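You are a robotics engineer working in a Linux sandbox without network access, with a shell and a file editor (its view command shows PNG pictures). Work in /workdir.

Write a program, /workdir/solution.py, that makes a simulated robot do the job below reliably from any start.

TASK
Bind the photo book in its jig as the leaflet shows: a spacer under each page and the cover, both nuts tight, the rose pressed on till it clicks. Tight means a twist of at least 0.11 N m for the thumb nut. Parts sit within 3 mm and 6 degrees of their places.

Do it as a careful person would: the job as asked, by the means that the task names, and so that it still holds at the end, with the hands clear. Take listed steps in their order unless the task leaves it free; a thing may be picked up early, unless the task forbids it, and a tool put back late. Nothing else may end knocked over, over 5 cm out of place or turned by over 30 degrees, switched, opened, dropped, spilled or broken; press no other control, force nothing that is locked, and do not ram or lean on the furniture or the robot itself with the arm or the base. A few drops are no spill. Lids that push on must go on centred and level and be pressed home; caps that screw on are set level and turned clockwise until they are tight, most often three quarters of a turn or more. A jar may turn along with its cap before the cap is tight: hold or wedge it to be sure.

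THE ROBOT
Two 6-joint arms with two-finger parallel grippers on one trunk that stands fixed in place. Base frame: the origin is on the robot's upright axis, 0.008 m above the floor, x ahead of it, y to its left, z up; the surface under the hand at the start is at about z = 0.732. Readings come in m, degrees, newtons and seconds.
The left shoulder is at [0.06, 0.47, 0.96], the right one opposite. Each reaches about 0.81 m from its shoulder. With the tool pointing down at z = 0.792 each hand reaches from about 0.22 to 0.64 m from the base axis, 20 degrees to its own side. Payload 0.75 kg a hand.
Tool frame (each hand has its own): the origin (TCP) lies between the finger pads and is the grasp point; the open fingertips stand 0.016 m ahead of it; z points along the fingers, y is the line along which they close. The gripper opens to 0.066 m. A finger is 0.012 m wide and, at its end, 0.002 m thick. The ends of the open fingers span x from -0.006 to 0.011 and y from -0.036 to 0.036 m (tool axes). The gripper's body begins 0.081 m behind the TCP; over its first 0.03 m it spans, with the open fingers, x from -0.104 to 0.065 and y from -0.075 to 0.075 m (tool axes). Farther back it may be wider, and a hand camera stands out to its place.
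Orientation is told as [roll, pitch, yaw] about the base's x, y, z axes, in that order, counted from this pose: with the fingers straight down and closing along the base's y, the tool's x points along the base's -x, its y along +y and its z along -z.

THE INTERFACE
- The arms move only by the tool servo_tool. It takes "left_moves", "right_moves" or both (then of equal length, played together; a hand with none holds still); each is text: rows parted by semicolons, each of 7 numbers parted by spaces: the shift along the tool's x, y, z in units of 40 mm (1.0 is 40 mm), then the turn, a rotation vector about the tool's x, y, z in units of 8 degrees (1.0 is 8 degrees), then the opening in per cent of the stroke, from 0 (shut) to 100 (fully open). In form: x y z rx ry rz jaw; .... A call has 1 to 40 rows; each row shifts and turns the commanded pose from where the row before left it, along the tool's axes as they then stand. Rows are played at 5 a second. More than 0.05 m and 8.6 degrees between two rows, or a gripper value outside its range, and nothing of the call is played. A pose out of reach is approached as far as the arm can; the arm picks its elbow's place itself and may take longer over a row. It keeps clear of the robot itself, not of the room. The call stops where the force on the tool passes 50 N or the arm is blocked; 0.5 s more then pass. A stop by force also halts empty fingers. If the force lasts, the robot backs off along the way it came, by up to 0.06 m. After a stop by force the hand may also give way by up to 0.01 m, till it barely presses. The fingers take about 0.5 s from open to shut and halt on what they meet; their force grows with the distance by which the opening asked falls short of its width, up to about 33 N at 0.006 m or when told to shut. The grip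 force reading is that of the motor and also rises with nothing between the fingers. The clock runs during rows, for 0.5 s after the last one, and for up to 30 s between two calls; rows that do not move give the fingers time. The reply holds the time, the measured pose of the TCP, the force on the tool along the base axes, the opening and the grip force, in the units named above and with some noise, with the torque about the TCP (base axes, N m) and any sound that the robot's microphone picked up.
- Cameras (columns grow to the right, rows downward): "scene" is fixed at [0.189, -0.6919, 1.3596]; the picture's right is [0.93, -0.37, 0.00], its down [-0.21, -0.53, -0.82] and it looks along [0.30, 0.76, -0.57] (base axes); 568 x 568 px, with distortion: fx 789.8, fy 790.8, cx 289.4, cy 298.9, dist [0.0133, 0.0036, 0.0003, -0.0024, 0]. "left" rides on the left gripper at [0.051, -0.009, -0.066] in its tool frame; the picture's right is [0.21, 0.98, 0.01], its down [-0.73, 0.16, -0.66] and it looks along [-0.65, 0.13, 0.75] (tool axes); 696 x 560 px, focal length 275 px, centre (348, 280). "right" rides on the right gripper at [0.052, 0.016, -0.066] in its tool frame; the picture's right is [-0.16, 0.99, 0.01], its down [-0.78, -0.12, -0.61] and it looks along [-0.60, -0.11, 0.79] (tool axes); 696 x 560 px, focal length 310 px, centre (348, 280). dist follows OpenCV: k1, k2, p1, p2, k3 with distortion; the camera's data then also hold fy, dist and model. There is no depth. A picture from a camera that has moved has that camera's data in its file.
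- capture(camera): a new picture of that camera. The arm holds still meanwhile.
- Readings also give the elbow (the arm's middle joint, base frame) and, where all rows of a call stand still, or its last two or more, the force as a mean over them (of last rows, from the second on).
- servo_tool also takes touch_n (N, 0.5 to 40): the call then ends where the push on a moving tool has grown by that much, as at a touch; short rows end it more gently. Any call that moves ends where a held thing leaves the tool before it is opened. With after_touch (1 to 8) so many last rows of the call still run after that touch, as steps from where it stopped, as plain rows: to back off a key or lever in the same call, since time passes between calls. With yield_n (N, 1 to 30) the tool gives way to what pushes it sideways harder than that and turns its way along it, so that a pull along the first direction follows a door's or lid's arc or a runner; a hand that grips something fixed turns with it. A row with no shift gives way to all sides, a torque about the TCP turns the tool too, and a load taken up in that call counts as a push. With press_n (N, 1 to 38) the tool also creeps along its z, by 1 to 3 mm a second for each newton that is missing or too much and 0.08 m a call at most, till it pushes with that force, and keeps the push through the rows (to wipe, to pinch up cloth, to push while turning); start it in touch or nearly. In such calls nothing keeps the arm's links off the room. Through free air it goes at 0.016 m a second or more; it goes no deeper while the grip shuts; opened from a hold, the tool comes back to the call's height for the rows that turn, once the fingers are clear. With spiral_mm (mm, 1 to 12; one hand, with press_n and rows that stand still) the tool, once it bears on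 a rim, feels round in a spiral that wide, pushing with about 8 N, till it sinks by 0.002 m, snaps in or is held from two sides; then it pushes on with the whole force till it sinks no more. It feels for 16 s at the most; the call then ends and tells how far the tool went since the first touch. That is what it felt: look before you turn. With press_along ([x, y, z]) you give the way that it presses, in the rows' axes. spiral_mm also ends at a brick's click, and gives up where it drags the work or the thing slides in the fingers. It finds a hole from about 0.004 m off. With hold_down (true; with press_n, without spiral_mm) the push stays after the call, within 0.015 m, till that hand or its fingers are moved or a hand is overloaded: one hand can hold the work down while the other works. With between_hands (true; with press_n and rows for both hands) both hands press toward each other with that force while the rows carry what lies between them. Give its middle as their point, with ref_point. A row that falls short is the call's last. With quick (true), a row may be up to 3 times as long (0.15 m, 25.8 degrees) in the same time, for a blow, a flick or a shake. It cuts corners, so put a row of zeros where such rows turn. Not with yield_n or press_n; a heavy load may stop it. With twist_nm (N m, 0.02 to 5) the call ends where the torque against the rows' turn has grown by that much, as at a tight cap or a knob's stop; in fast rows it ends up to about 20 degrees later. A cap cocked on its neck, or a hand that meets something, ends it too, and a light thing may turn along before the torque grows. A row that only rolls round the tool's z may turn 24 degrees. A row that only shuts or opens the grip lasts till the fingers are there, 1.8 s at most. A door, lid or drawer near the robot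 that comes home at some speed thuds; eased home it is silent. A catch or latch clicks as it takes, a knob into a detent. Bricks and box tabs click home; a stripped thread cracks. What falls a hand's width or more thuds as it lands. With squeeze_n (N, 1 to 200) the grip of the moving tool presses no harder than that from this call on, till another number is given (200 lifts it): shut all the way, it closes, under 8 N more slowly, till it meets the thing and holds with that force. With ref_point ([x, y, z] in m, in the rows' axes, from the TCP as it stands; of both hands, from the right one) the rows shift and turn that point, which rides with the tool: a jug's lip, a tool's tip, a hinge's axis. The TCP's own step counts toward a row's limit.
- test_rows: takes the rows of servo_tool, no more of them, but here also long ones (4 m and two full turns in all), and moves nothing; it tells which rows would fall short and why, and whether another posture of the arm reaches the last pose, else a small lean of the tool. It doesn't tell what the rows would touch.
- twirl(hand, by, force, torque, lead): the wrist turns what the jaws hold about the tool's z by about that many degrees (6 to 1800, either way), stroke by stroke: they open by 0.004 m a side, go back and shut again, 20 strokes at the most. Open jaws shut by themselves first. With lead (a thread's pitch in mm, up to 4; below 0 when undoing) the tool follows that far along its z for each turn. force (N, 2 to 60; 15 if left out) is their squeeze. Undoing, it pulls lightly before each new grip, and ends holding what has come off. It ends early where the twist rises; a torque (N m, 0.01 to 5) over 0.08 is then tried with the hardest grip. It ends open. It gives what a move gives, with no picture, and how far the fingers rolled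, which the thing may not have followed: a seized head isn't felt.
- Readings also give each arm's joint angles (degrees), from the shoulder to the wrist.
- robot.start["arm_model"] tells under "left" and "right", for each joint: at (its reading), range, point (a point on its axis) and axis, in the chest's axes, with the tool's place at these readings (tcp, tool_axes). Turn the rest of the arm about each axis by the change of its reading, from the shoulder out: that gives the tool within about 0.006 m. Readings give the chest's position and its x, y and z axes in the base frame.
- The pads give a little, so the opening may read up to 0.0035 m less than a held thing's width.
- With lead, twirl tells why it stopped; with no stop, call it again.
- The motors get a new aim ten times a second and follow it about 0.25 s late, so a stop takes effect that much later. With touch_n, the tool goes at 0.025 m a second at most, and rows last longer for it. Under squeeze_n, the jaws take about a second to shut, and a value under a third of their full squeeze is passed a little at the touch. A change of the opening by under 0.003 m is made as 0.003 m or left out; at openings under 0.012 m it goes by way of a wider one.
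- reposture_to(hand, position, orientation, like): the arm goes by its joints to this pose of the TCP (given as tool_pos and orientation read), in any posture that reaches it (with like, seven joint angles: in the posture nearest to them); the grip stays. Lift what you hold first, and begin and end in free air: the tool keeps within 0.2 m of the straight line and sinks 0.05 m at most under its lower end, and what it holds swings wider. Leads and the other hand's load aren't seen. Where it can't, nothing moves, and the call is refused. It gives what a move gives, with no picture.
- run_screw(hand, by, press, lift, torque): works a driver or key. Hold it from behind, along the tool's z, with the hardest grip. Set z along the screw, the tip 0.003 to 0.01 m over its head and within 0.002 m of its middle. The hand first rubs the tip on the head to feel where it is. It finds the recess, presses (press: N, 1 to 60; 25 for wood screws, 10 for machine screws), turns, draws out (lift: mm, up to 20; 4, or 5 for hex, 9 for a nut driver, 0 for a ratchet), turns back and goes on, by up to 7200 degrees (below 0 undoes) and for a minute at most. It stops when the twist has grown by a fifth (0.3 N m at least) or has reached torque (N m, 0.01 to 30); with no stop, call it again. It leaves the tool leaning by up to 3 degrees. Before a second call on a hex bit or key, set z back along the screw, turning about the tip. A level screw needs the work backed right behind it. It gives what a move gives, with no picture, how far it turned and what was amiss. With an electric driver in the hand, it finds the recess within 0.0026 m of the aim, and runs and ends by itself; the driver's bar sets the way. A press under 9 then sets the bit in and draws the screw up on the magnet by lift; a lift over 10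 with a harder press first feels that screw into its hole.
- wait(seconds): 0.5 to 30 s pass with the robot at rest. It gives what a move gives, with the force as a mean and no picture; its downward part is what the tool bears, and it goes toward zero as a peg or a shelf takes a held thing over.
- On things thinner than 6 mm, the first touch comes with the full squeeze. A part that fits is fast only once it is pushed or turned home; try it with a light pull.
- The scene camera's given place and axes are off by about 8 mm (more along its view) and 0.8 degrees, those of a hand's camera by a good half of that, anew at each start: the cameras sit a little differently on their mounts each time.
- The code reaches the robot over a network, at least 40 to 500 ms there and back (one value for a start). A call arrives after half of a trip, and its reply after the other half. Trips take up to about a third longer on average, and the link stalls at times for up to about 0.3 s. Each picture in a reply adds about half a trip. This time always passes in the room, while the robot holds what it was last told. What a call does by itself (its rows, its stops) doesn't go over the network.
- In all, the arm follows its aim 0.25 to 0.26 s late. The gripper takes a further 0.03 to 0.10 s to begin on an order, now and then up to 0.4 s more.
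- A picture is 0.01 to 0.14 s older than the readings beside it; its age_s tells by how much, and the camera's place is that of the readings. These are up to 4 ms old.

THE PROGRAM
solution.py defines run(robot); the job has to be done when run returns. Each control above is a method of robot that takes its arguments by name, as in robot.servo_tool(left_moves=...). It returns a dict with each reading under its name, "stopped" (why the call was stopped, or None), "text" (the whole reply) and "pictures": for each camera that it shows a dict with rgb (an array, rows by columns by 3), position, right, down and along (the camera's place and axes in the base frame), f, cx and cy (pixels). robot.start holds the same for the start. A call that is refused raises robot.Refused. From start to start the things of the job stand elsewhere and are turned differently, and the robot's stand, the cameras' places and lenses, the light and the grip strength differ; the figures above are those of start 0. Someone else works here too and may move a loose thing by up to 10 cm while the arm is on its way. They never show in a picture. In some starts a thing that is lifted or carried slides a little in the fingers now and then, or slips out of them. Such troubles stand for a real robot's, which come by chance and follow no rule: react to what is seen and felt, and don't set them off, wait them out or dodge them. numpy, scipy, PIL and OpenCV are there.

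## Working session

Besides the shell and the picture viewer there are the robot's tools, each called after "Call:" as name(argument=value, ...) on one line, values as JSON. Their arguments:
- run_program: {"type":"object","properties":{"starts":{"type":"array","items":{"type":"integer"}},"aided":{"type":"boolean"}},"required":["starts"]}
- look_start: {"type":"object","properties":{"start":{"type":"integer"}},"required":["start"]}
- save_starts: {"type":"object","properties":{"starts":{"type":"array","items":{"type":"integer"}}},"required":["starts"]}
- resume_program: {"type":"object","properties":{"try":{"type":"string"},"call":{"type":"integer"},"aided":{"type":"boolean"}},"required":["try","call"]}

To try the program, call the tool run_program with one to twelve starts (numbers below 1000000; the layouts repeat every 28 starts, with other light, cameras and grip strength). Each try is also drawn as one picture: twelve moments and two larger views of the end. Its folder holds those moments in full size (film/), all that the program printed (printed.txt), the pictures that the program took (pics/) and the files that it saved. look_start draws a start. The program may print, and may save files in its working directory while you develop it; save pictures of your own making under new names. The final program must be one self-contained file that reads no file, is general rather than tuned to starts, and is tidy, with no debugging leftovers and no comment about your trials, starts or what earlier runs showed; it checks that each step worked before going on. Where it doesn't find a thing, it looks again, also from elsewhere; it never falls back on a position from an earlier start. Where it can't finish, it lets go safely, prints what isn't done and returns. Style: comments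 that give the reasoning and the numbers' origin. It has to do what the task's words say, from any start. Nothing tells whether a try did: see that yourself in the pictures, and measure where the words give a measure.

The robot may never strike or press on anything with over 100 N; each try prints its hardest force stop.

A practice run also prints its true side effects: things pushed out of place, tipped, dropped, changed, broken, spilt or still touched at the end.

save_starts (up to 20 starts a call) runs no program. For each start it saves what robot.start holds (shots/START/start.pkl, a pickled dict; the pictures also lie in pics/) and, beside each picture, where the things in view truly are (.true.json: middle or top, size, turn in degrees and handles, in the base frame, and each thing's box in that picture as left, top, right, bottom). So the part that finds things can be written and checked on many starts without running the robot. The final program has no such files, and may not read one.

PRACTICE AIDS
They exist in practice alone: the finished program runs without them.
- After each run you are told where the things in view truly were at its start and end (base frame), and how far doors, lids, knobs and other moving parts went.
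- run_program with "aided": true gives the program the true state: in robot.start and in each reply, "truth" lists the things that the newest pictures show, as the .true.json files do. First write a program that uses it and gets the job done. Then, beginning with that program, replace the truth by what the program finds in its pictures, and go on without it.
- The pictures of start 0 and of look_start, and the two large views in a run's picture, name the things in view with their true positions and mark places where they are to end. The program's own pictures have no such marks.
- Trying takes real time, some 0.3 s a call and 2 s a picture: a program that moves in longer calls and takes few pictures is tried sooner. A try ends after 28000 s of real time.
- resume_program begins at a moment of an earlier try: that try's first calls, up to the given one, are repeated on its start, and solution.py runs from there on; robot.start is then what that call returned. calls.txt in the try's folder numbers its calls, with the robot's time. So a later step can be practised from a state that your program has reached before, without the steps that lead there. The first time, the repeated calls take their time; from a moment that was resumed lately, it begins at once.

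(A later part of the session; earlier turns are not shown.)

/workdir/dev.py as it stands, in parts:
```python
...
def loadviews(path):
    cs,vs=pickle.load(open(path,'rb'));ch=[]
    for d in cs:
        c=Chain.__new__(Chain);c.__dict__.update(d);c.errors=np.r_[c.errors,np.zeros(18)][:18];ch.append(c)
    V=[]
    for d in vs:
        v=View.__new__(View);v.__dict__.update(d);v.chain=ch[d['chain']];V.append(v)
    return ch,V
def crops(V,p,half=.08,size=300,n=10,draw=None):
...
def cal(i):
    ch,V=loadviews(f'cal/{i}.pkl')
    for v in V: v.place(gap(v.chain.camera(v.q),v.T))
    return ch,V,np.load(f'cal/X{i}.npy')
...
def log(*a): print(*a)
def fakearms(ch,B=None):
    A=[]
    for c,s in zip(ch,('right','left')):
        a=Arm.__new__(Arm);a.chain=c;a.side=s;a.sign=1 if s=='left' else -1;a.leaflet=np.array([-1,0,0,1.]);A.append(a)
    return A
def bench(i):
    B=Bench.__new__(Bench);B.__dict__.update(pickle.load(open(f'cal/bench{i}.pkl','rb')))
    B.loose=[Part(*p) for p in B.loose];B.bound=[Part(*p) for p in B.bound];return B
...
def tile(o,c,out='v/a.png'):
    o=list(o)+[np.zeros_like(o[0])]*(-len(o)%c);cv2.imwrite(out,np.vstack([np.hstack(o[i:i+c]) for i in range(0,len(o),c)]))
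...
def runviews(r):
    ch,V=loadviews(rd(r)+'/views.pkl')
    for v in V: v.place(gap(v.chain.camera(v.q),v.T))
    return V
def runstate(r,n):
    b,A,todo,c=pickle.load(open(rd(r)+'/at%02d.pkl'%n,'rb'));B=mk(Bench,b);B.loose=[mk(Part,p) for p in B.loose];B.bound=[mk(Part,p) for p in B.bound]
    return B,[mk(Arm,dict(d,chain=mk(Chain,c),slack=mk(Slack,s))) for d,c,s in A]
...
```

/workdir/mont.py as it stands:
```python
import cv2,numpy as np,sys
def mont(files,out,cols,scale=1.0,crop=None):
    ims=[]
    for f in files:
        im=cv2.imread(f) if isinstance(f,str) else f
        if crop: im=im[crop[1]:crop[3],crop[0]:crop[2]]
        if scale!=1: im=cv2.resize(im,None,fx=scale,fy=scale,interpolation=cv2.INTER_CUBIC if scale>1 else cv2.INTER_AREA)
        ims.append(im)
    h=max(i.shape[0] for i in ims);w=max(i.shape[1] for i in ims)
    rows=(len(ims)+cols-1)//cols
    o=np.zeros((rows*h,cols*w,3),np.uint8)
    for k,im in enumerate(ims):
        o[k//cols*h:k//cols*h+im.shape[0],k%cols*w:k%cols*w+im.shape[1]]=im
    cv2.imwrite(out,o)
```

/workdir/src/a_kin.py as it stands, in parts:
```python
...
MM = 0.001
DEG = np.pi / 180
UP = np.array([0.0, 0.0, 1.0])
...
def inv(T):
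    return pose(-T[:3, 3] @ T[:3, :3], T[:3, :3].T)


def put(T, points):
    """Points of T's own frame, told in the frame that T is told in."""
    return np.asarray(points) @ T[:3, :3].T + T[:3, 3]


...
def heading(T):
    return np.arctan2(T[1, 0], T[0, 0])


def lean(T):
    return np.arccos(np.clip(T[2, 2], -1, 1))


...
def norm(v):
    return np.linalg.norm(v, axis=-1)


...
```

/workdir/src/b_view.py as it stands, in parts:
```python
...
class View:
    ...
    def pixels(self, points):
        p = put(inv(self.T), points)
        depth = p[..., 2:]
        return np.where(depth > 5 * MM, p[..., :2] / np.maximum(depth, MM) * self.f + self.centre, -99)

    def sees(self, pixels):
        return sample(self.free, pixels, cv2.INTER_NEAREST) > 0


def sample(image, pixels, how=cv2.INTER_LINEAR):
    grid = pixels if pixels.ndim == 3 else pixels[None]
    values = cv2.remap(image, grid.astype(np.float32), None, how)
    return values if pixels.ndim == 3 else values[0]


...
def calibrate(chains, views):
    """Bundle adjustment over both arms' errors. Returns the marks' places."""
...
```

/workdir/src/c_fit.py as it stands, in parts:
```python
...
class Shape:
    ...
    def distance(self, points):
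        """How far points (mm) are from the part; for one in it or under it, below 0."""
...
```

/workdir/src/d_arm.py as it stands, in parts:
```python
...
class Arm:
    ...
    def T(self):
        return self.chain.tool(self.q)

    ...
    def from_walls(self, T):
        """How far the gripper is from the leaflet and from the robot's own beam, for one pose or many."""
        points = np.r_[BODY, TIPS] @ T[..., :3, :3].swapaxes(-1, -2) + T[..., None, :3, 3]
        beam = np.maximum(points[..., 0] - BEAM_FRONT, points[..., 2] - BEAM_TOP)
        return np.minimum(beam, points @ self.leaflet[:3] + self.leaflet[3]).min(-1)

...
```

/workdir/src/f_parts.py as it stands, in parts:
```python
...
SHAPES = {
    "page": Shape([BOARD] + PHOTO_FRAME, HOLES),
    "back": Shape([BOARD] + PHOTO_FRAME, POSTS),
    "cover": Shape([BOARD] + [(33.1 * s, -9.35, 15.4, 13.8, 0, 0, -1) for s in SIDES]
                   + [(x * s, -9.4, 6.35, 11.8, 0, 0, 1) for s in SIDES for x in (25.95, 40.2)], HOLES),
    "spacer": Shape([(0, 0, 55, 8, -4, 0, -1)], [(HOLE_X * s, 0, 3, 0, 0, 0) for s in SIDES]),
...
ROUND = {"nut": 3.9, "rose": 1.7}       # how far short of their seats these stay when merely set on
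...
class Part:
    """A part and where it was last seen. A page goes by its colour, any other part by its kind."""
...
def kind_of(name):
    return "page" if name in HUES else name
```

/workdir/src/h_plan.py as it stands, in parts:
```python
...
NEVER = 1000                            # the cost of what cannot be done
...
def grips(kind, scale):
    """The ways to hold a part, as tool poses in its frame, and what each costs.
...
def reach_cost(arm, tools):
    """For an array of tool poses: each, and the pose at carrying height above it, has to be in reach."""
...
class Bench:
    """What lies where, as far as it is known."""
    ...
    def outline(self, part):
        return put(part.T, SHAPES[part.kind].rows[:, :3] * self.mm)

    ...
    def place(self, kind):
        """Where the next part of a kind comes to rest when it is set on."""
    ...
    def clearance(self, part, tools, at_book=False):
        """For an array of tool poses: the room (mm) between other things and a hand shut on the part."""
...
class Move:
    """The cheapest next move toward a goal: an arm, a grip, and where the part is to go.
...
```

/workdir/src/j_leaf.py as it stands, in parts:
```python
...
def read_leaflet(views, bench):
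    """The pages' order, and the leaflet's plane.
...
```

View /workdir/v/a.png

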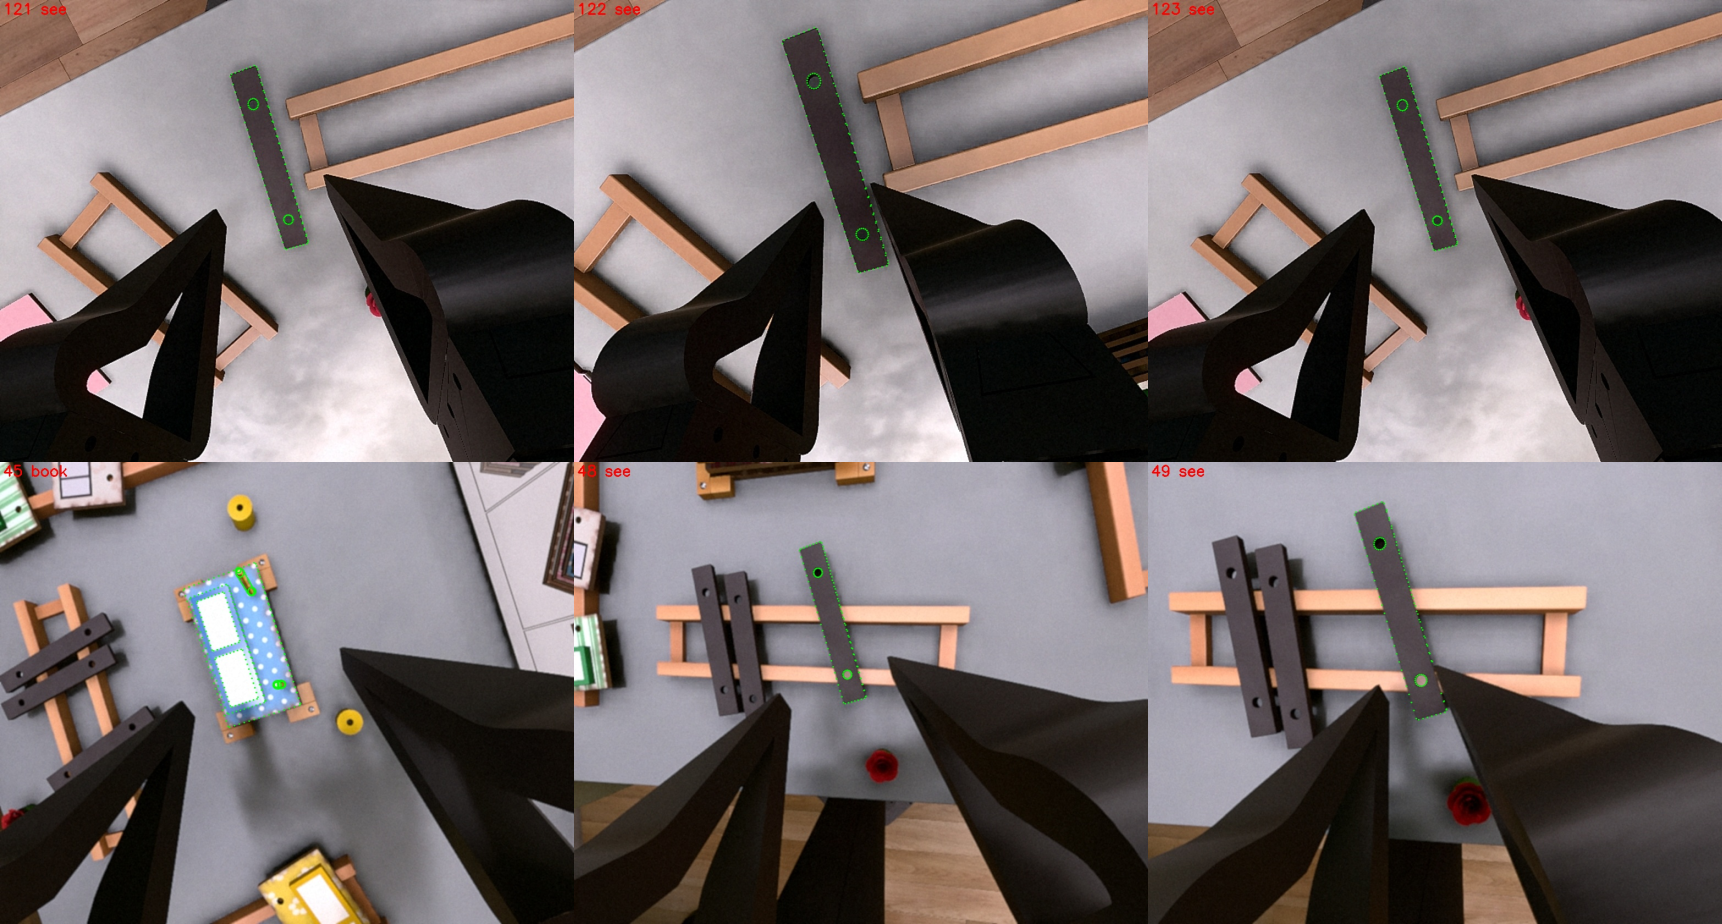

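```bash
cd /workdir && cat > dist.py <<'E'
import re,glob,sys,numpy as np
for r in sys.argv[1:]:
  for f in sorted(glob.glob(f'runs/{r}*/log.txt')):
    o=[];prev=''
    for l in open(f):
        m=re.match(r'\s*(\d+)\s+(see \w+|hold) \[([^\]]*)\]',l)
        if m:
            v=np.array(m[3].split(),float)
            if np.linalg.norm(v[:3])>(4 if m[2]!='hold' else 3.5) or (m[2]=='hold' and np.linalg.norm(v[3:5])>4): o.append(f'{m[1]}:{m[2]}{"*" if " in " in prev else ""} {np.linalg.norm(v[:3]):.0f}mm {np.linalg.norm(v[3:5]):.0f}d')
        prev=l
    print(f.split('/')[1],'; '.join(o))
E
python dist.py 030 031; cat > t.py <<'E'
from dev import *
import resource
def mem(s): print(s,resource.getrusage(resource.RUSAGE_SELF).ru_maxrss//1024,'MB','%.0f s'%time.process_time())
mem('start');V=runviews('030_start7')[:20];mem('views');ch=[V[0].chain,V[-1].chain]
X=calibrate(ch,V);mem('cal %d'%len(X));B=Bench(V,X);mem('bench');read_leaflet(runviews('030_start7'),B);mem('leaf')
B,A=runstate('030_start7',0)
for p in B.loose: Move(B,A,p,B.place(p.kind),np.random.default_rng(0));mem(p.name)
E
python t.py; cat runs/031_start35/printed.txt; ls -la --time-style=full-iso runs/031_start35 runs/031_start35/pics | head -20
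```

```text
030_start14 120:see nut 6mm 6d; 121:see nut 5mm 4d; 122:see nut 8mm 3d; 123:see nut 7mm 5d; 125:see nut 5mm 4d; 133:see nut 7mm 7d; 137:see nut 5mm 3d; 138:see nut 5mm 2d; 139:see nut 10mm 5d; 140:see nut 16mm 15d; 142:see nut 18mm 10d
030_start2 
030_start4 
030_start7 58:see spacer 5mm 3d; 112:see nut 4mm 1d; 183:see nut 6mm 0d; 201:hold* 1mm 9d; 238:hold* 0mm 5d; 242:hold 0mm 16d; 246:hold* 1mm 7d; 308:hold 0mm 10d; 311:see nut 4mm 3d
031_start0 
031_start11 
031_start12 
031_start15 60:see spacer 5mm 2d; 78:see spacer 7mm 1d
031_start16 36:hold 2mm 5d; 38:hold* 2mm 4d; 107:see green 5mm 0d; 110:hold 1mm 4d
031_start17 
031_start35 
031_start42 6:see spacer 4mm 2d
031_start5 89:see spacer 7mm 3d; 91:see cover 5mm 0d; 171:hold 1mm 4d; 183:see nut 9mm 1d
031_start8 22:hold 3mm 5d; 48:see spacer 4mm 0d; 54:hold 2mm 5d; 71:see spacer 8mm 3d; 158:see cover 6mm 0d; 173:see nut 6mm 10d
start 82 MB 0 s
views 207 MB 1 s
cal 2960 522 MB 11 s
bench 522 MB 19 s
leaflet (0, 1, 2, 3) 1.19 0.96 0.19
leaf 522 MB 20 s
pink 522 MB 20 s
blue 522 MB 20 s
yellow 522 MB 21 s
green 522 MB 22 s
cover 522 MB 22 s
spacer 522 MB 22 s
spacer 522 MB 22 s
spacer 522 MB 22 s
spacer 522 MB 22 s
spacer 522 MB 22 s
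nut 522 MB 22 s
nut 522 MB 22 s
rose 522 MB 22 s
runs/031_start35:
total 1324
drwxr-xr-x  4 agent agent    4096 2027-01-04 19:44:51.837134758 +0000 .
drwxr-xr-x 67 agent agent    4096 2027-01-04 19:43:31.333130910 +0000 ..
-rw-r--r--  1 agent agent     810 1970-01-01 00:00:00.000000000 +0000 calls.txt
drwxr-xr-x  2 agent agent    4096 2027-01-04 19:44:51.417134738 +0000 film
-rw-r--r--  1 agent agent 1241228 1970-01-01 00:00:00.000000000 +0000 film.png
-rw-r--r--  1 agent agent       0 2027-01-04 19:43:18.273130285 +0000 log.txt
drwxr-xr-x  2 agent agent    4096 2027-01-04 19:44:20.342130087 +0000 pics
-rw-r--r--  1 agent agent       0 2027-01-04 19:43:18.024859157 +0000 printed.txt
-rw-r--r--  1 agent agent   89858 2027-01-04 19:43:17.732927422 +0000 solution.py

runs/031_start35/pics:
total 11336
drwxr-xr-x 2 agent agent   4096 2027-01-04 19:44:20.342130087 +0000 .
drwxr-xr-x 4 agent agent   4096 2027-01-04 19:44:51.837134758 +0000 ..
-rw-r--r-- 1 agent agent    199 1970-01-01 00:00:00.000000000 +0000 000_left.json
-rw-r--r-- 1 agent agent 538088 1970-01-01 00:00:00.000000000 +0000 000_left.png
-rw-r--r-- 1 agent agent    200 1970-01-01 00:00:00.000000000 +0000 000_right.json
-rw-r--r-- 1 agent agent 501017 1970-01-01 00:00:00.000000000 +0000 000_right.png
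```

```bash
cd /workdir && cat > t.py <<'E'
from dev import *
o=[]
for i in (1,10,9,3,13,6):
    ch,V,X=cal(i);B=bench(i);S=[p for p in B.loose if p.kind=='spacer']
    c=np.mean([p.T[:3,3] for p in S],0)
    ims=crops(V,c,.13,400,2,[B.outline(p)[::3] for p in S])
    for im in ims: cv2.putText(im,str(i),(5,25),0,.9,(0,0,255),2)
    o+=ims
tile(o,4)
E
python t.py
```

```text
(no output)
```

View /workdir/v/a.png

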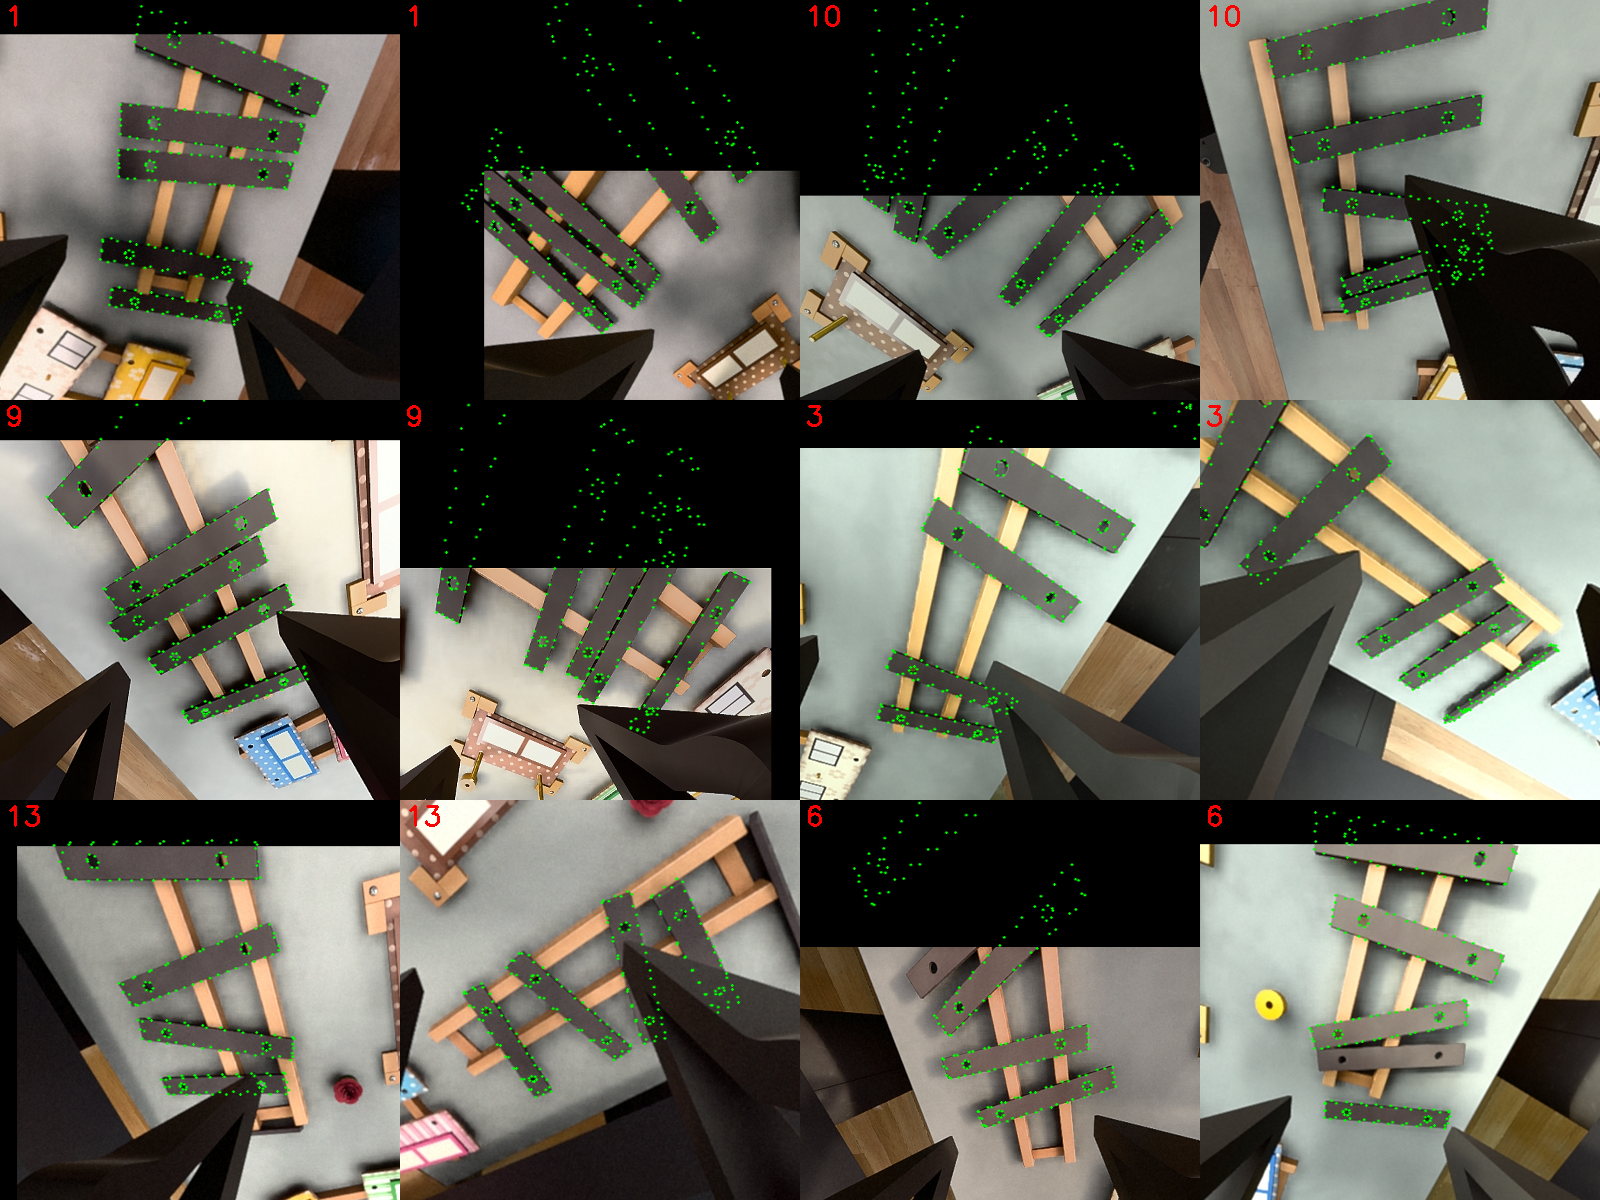

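```bash
cd /workdir && cat > t.py <<'E'
from dev import *
for i in range(18):
    ch,V=loadviews(f'cal/{i}.pkl');B=bench(i);A=fakearms(ch);o=[]
    for k in range(5):
        S=[p for p in B.loose if p.kind=='spacer']
        if not S: break
        M=[Move(B,A,p,B.place('spacer'),np.random.default_rng(0)) for p in S];m=min(M,key=lambda m:m.cost);p=m.part
        o.append('%4.0f%s sp%4.1f z%2.0f r%3.0f p%3.0f'%(m.cost,'S' if m.stop else ' ',B.clearance(p,p.T@m.grip),(p.T[2,3]-B.table)/MM,np.arcsin(p.T[2,1])/DEG,np.arcsin(p.T[2,0])/DEG));B.loose.remove(p)
    print('%2d'%i,' |'.join(o))
E
python t.py
```

```text
 0    0  sp20.0 z13 r  1 p  0 |   0  sp10.5 z13 r -0 p -0 |   0  sp 7.4 z13 r -0 p  0 |   0  sp20.0 z13 r  1 p  0 |   3  sp20.0 z 3 r -1 p  0
 1    0  sp14.7 z 3 r -3 p  0 |   0  sp20.0 z14 r -1 p  0 |   6  sp11.0 z14 r  1 p  0 |1000  sp 1.6 z14 r -1 p  0 |   0  sp20.0 z14 r  0 p  0
 2    0  sp20.0 z13 r  0 p  0 |   0  sp20.0 z13 r -1 p -0 |   0  sp 7.4 z14 r  1 p -0 |   0  sp20.0 z13 r -1 p -0 |   0  sp20.0 z13 r  2 p-10
 3    0  sp10.6 z13 r -1 p -0 |   0  sp20.0 z14 r  1 p -0 |   0  sp20.0 z14 r -0 p -0 |   0  sp20.0 z11 r -2 p -8 |  22S sp 3.0 z 8 r-43 p -0
 4    0  sp15.5 z14 r  2 p  0 |   0  sp15.6 z14 r  1 p -0 |   0  sp10.7 z15 r -0 p -0 |   0  sp20.0 z14 r  1 p -0 |   0  sp20.0 z14 r -1 p -0
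 5    0  sp20.0 z14 r -2 p  0 |   0  sp20.0 z14 r  0 p  0 |   0  sp10.6 z13 r -0 p -0 |   1  sp 6.4 z13 r  1 p  0 |   2  sp20.0 z13 r  0 p  0
 6    2  sp20.0 z 2 r -2 p  0 |   2  sp20.0 z12 r  1 p  0 |   2  sp10.7 z13 r  1 p  0 |   3  sp20.0 z12 r  1 p  0
 7    0  sp20.0 z13 r  1 p -0 |   0  sp19.3 z14 r -1 p  0 |   0  sp10.4 z13 r -1 p  0 |   0  sp20.0 z13 r -1 p  0 |   0  sp20.0 z13 r -1 p  0
 8   10  sp20.0 z14 r -1 p -0 |  21S sp20.0 z14 r  1 p -0 |  21S sp20.0 z14 r  1 p -1 |  28S sp 2.8 z14 r -0 p -1 |  19  sp12.9 z14 r -0 p -0
 9    0  sp12.6 z15 r  1 p  0 |   0  sp20.0 z15 r  2 p  0 |   0  sp20.0 z14 r  1 p  0 |  36S sp 2.8 z14 r -0 p  0 |   0  sp20.0 z14 r  1 p  0
10    0  sp20.0 z10 r  1 p  6 |   0  sp20.0 z11 r  1 p -8 |   0  sp20.0 z11 r  1 p  8 |1000  sp 0.1 z10 r  4 p -6 |   0  sp11.8 z10 r  3 p -7
11    0  sp14.8 z10 r  5 p -8 |   0  sp13.7 z14 r  2 p  0 |   0  sp19.5 z13 r  3 p  0 |   0  sp20.0 z13 r  3 p -0 |   0  sp20.0 z14 r  2 p  0
12    0  sp 8.4 z13 r  1 p -0 |   0  sp20.0 z13 r  1 p -0 |   0  sp20.0 z13 r -1 p  0 |   0  sp20.0 z12 r  0 p 10 |   1  sp20.0 z13 r -2 p  0
13    0  sp20.0 z14 r -0 p -0 |   0  sp 8.0 z14 r -1 p -0 |   0  sp20.0 z14 r  0 p  0 |   0  sp20.0 z13 r -1 p-10
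14    0  sp20.0 z15 r  0 p -0 |   0  sp10.2 z14 r -0 p -0 |   0  sp20.0 z 4 r  4 p -0 |   0  sp20.0 z13 r -6 p -8 |   0  sp12.7 z13 r  7 p 10
15    0  sp17.9 z15 r -0 p  0 |   0  sp 7.9 z15 r -0 p  0 |   0  sp14.4 z15 r  2 p -0 |   0  sp20.0 z15 r -0 p  0 |   0  sp20.0 z15 r  3 p -0
16    1  sp20.0 z11 r -1 p  0 |   3  sp13.6 z13 r  1 p -1 |   3  sp15.2 z13 r -1 p  0 |   6  sp 9.4 z13 r -1 p  0 |  13S sp19.2 z 4 r  5 p  0
17    0  sp11.0 z13 r  2 p -0 |   0  sp20.0 z13 r -1 p  0 |   0  sp20.0 z13 r -1 p  0 |   0  sp 6.7 z13 r  1 p  0 |   0  sp20.0 z13 r  0 p  0
```

```bash
cd /workdir && for f in runs/03[01]_*/log.txt; do grep 'stroke\|twist\|tighten [lr]' $f | sed 's/  */ /g' | awk -v f=$(echo $f | cut -d/ -f2) '/tighten/{t=$3" "$5" "$7} /stroke/{p=c; c=$0; sub(/.*stroke /,"",c); sub(/ lv.*/,"",c)} /twist/{print f,t,substr(p,length(p)-20),c,$3}'; done; cat t4.py; grep -h 'HEARD' runs/03*/log.txt | awk '{$1="";$NF="";print}' | sort | uniq -c
```

```text
030_start14 right 0 335 .37 1.53 1.68] op17.1 [-3 -3 -6 -1 2 1 1 -8 -3 2 2 -6 1 -4] lo [-1.33 -0.66 -0.8 ] hi [0.97 1.45 3.2 ] op15.7 0.036
030_start2 left 25 95 .27 1.64 0.42] op16.2 [15] lo [0.53 0.04 0. ] hi [0.53 0.04 0. ] op16.2 0.171
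030_start4 right 0 335 .23 0.01 0.3 ] op17.2 [ 3 -2 -1 7 16 22] lo [ 0.79 -0.89 -0.32] hi [1.49 0.61 0.48] op16.0 0.192
030_start4 left 10 135 .75 1.54 1.21] op16.0 [ 0 2 19 18] lo [-0.01 0.12 0.72] hi [0.44 0.65 3.35] op16.4 0.184
030_start7 left 10 120 15 -0.86 2.76] op16.0 [-3 0 9 10 13 20] lo [-0.02 0.1 -0.02] hi [0.85 0.59 2.49] op16.0 0.164
031_start0 right 5 145 [4 4 3 1 3 1] [-1 5 9 7 9 16 10 16 27] 0.213
031_start11 right 0 335  2 5 -1 7 1 -1 3 0 0] [-1 0 0 4 2 -5 -7 -4 -8 0 9 14 11 7 15 18] 0.168
031_start11 right 0 335 0 2 2 2 2 -3 -1 -2 3] [ 0 1 0 -3 5 0 3 9 11 15 16] 0.156
031_start12 left 25 70 [6 2 5] [ 1 7 9 15 17] 0.162
031_start15 right 0 335 -4 -12 -10 -4 -2 2 9] [ 5 9 9 11 16 16] 0.161
031_start15 right 0 335 0 -2 -5 -5 -3 -2 1 2] [14 5 17 13] 0.151
031_start42 right 5 135 [-4 2 4 5 21] [ 1 4 19 31] 0.248
031_start42 left 10 140 [-1 -3 1 -3 -1 -2] [ 1 6 9 15 17] 0.160
031_start5 right 15 85 [ 0 2 4 -2] [ 2 13 5 17 14] 0.155
031_start8 right 25 60 [1 2 7] [20 17] 0.184
from dev import *
for i in map(int,sys.argv[1:]):
    ch,V=loadviews(f'cal/{i}.pkl');t=time.time();B=bench(i);A=fakearms(ch);o=f'{i:2d} {len(B.loose)} %.0fs'%(time.time()-t)
    #pickle.dump(dict(B.__dict__,loose=[(p.name,p.T) for p in B.loose],bound=[(p.name,p.T) for p in B.bound],errors=[c.errors for c in ch]),open(f'cal/bench{i}.pkl','wb'))
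    im=cv2.applyColorMap(np.clip(B.spare/MM*4+(B.spare>0)*60,0,255).astype(np.uint8),cv2.COLORMAP_BONE);t=time.time()
    def box(T,k,c):
        h=WIDTH[k]/2;l=h if k in ROUND else 55;cv2.polylines(im,[((put(T,np.array([[l,h,0],[l,-h,0],[-l,-h,0],[-l,h,0]])*B.mm)-B.grid[0,0])/.002)[:,1::-1].round().astype(np.int32)],True,c)
    for p in B.loose: box(p.T,p.kind,(0,255,0))
    for name in ['spacer','pink','spacer','blue','spacer','yellow','spacer','green','spacer','cover','nut','nut','rose']:
        k=kind_of(name);goal=B.at(36*(-1)**len(B.bound) if k=='nut' else 0,{'spacer':20,'nut':20,'rose':-8}.get(k,0),B.height+THICKNESS[k]);o+=' '+name[0]
        for n in range(4):
            ms=[Move(B,A,p,goal,np.random.default_rng(0)) for p in B.loose if p.name==name]
            if not ms: o+='?';break
            m=min(ms,key=lambda m:m.cost);o+='%s%.0f'%(m.arm.side[0].upper(),m.cost)
            if m.stop and m.cost<NEVER: m.part.T=m.to@m.twin;box(m.to,k,(0,0,255));o+='>'
            else: B.loose.remove(m.part);break
        B.bound.append(Part(name,goal))
    print(o,'%.0fs'%(time.time()-t),flush=True);im=np.ascontiguousarray(im[::-1,::-1]);cv2.putText(im,str(i),(5,25),0,.9,(0,0,255),2);cv2.imwrite(f'v/p{i}.png',im[:,40:420])
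      4  HEARD snap 
```

```bash
cd /workdir && grep -il 'crack' runs/*/*.txt | head; grep -h 'stroke' runs/02*/log.txt | sed 's/  */ /g' | grep -E '\[[^]]*(2[0-9]|3[0-9]|4[0-9])[] ]' | cut -c1-110 | grep -v '^ *[0-9]* stroke \[[- 0-9]\{0,60\}\] lo \[.*XXXX' | awk '{s=$0; sub(/\] .*/,"]",s); if (s ~ / [2-9][0-9][] ]/) print s}' | grep -E '\[.*[2-9][0-9]' | tail -8; python t4.py $(seq 0 17)
```

```text
 0 13 0s sR0 pR0 sR0 bL0 sR0 yL0 sR0 gR0 sL1 cL0 nR2 nR8 rR12 1s
 1 13 0s sL0 pR2 sL0 bR14>R2 sL5 yL0 sL1000 gL0 sL0 cL0 nL0 nR4 rR8 2s
 2 13 0s sL0 pL0 sL0 bR2 sL0 yL0 sL0 gR2 sL0 cR1 nR14 nL15 rL2 2s
 3 13 0s sR0 pL0 sL0 bR0 sL0 yR0 sR0 gL0 sR22 cL0 nR6 nR1 rL0 6s
 4 13 0s sR0 pL0 sR0 bR0 sL0 yL0 sR0 gL0 sL0 cR0 nR1 nR4 rR1 1s
 5 13 0s sL0 pR0 sL0 bL0 sL0 yR0 sL1 gL0 sR2 cL0 nR6 nR2 rL0 1s
 6 12 0s sL2 pL0 sL1 bL0 sR1 yR0 sR2 gL0 s? cR0 nL2 nR11 rR3 1s
 7 13 0s sL0 pL0 sL0 bL0 sL0 yR12>L0 sL0 gL0 sL0 cL0 nL0 nL26 rL2 2s
 8 13 0s sL10 pL2 sR17 bR4 sR11 yR5 sL23>L6 gL2 sL6 cL1 nL4 nR8 rL5 11s
 9 13 0s sR0 pR0 sR0 bR0 sR0 yL0 sR36>R0 gL0 sR0 cL0 nR2 nR2 rR2 10s
10 13 0s sR0 pR48>R0 sR0 bR0 sR0 yR0 sR1000 gR2 sR0 cL13>R1 nR1 nR19 rR0 4s
11 13 0s sR0 pR0 sR0 bR0 sR0 yL14>R0 sR0 gL12>R0 sR0 cR0 nR0 nR0 rR5 4s
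12 13 0s sL0 pR19>R7 sL0 bL0 sL0 yL2 sL0 gL0 sL1 cL0 nR14>L1 nR8 rR8 6s
13 12 0s sR0 pL121>L0 sR0 bL0 sR0 yR0 sR0 gR0 s? cL0 nR0 nL5 rR0 2s
14 13 0s sR0 pL0 sR0 bR0 sL0 yR0 sR0 gL0 sL0 cL0 nL0 nR6 rR2 1s
15 13 0s sR0 pR0 sR0 bL12>R0 sR0 yL9 sR0 gR0 sR0 cR0 nR0 nR0 rR6 3s
16 13 0s sL1 pR22>R10 sL2 bL0 sL3 yR7 sL5 gL0 sR14>L0 cL0 nL17 nR1006 rR6 7s
17 13 0s sL0 pL0 sL0 bL0 sL0 yL0 sL0 gL0 sL0 cR0 nL1 nR4 rL4 1s
```

```bash
cd /workdir && cat > t.py <<'E'
from dev import *
def parts(B,A,p,T,atbook):
    G,own=grips(p.kind,B.scale);rc=np.array([reach_cost(a,T@G) for a in A]).min(0);ok=rc<NEVER;sp=B.clearance(p,T@G[ok],atbook)
    tot=rc[ok]+np.broadcast_to(own,rc.shape)[ok];k=np.argmin(tot+1000*(sp<2.5));return 'n%d bestreach %.1f maxspare %.1f best %.1f(own %.1f sp %.1f tilt %.0f wall %.0f)'%(ok.sum(),rc.min(),sp.max(),tot[k],np.broadcast_to(own,rc.shape)[ok][k],sp[k],180-lean(G[ok][k])/DEG,A[0].from_walls(T@G[ok][k])/MM)
for i in (16,7,2):
  ch,V=loadviews(f'cal/{i}.pkl');B=bench(i);A=fakearms(ch);print(i,B.book[:3,3]/MM)
  for st in (0,1):
    for p in B.loose:
        if p.kind=='nut': print(st,(inv(B.book)@p.T)[:3,3]/MM,parts(B,A,p,p.T,False))
    if not st:
      for name in ['spacer','pink','spacer','blue','spacer','yellow','spacer','green','spacer','cover']: B.bound.append(Part(name,B.place(kind_of(name))))
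      B.loose=[p for p in B.loose if p.kind in ROUND]
for i in (13,10):
  ch,V=loadviews(f'cal/{i}.pkl');B=bench(i);A=fakearms(ch);p=[p for p in B.loose if p.name=='pink'][0];print(i,p.T[:3,3]/MM,heading(p.T)/DEG,lean(p.T)/DEG,parts(B,A,p,p.T,False))
E
python t.py
```

```text
16 [524.03  21.81 744.94]
0 [-15.56  89.63   8.9 ] n32 bestreach 0.0 maxspare 20.0 best 6.2(own 5.4 sp 12.7 tilt 35 wall 277)
0 [25.02 62.15  8.9 ] n28 bestreach 0.6 maxspare 11.5 best 8.1(own 7.1 sp 6.6 tilt 40 wall 289)
1 [-15.56  89.63   8.9 ] n32 bestreach 0.0 maxspare 9.3 best 8.1(own 7.1 sp 2.9 tilt 40 wall 324)
1 [25.02 62.15  8.9 ] n28 bestreach 0.6 maxspare -12.5 best 8.1(own 7.1 sp -28.5 tilt 40 wall 289)
7 [478.5   80.55 746.99]
0 [-14.33 -63.43   8.51] n735 bestreach 0.0 maxspare 20.0 best 0.0(own 0.0 sp 17.5 tilt 0 wall 167)
0 [ 66.51 114.77   8.51] n28 bestreach 0.0 maxspare 9.2 best 8.0(own 5.4 sp 3.0 tilt 35 wall 259)
1 [-14.33 -63.43   8.51] n735 bestreach 0.0 maxspare 20.0 best 0.0(own 0.0 sp 14.2 tilt 0 wall 167)
1 [ 66.51 114.77   8.51] n28 bestreach 0.0 maxspare 8.5 best 9.5(own 5.4 sp 5.3 tilt 35 wall 315)
2 [494.21  43.15 751.93]
0 [120.09  79.33   8.76] n134 bestreach 0.0 maxspare 20.0 best 1.8(own 1.8 sp 20.0 tilt 20 wall 289)
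0 [29.66 83.2   8.76] n55 bestreach 0.0 maxspare 17.7 best 5.5(own 5.4 sp 5.8 tilt 35 wall 280)
1 [120.09  79.33   8.76] n134 bestreach 0.0 maxspare 20.0 best 1.8(own 1.8 sp 20.0 tilt 20 wall 289)
1 [29.66 83.2   8.76] n55 bestreach 0.0 maxspare 8.3 best 6.7(own 4.0 sp 2.8 tilt 30 wall 283)
13 [219.82 188.03 752.08] -98.70045512031032 0.5593626333965561 n277 bestreach 64.8 maxspare 20.0 best 92.5(own 16.9 sp 9.1 tilt 35 wall -10)
10 [561.77  75.37 738.54] 72.44712851408062 0.525527634130836 n14 bestreach 0.5 maxspare 20.0 best 15.7(own 13.9 sp 20.0 tilt 30 wall 322)
```

```bash
cd /workdir && cat > t.py <<'E'
from dev import *
o=[]
for i in (1,10,9,3,13,6,16,0,14,8,12,7):
    ch,V,X=cal(i);B=bench(i);t=time.time()
    g=B.grid+UP*9*MM;wood=0;n=0
    for v in V:
        px=v.pixels(g);seen=v.sees(px)&(norm(v.T[:3,3]-g)<2*(v.T[2,3]-g[0,0,2]))
        c=np.log(sample(v.rgb,px)+8.);warm=c[...,0]-c[...,2]
        m=seen&(B.spare>8*MM)
        if m.any():
            wood=wood+(seen&(warm-np.median(warm[m])>.25));n=n+seen
    w=wood>.6*n
    for p in B.loose+B.bound: w&=SHAPES[p.kind].distance(put(inv(p.T),B.grid-UP*.01)/B.mm)>3
    im=np.zeros(w.shape+(3,),np.uint8);im[B.spare>0]=90;im[w]=(0,150,255)
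    im=cv2.resize(im,None,fx=2,fy=2,interpolation=0)
    for p in B.loose:
        for x in ((B.outline(p)-B.grid[0,0])/.001)[:,1::-1].round().astype(int): cv2.circle(im,tuple(x.tolist()),0,(0,255,0))
    im=np.ascontiguousarray(im[::-1,::-1][200:560,190:670]);cv2.putText(im,str(i),(5,25),0,.9,(0,0,255),2);o.append(im)
tile(o,4)
E
python t.py
```

```text
(no output)
```

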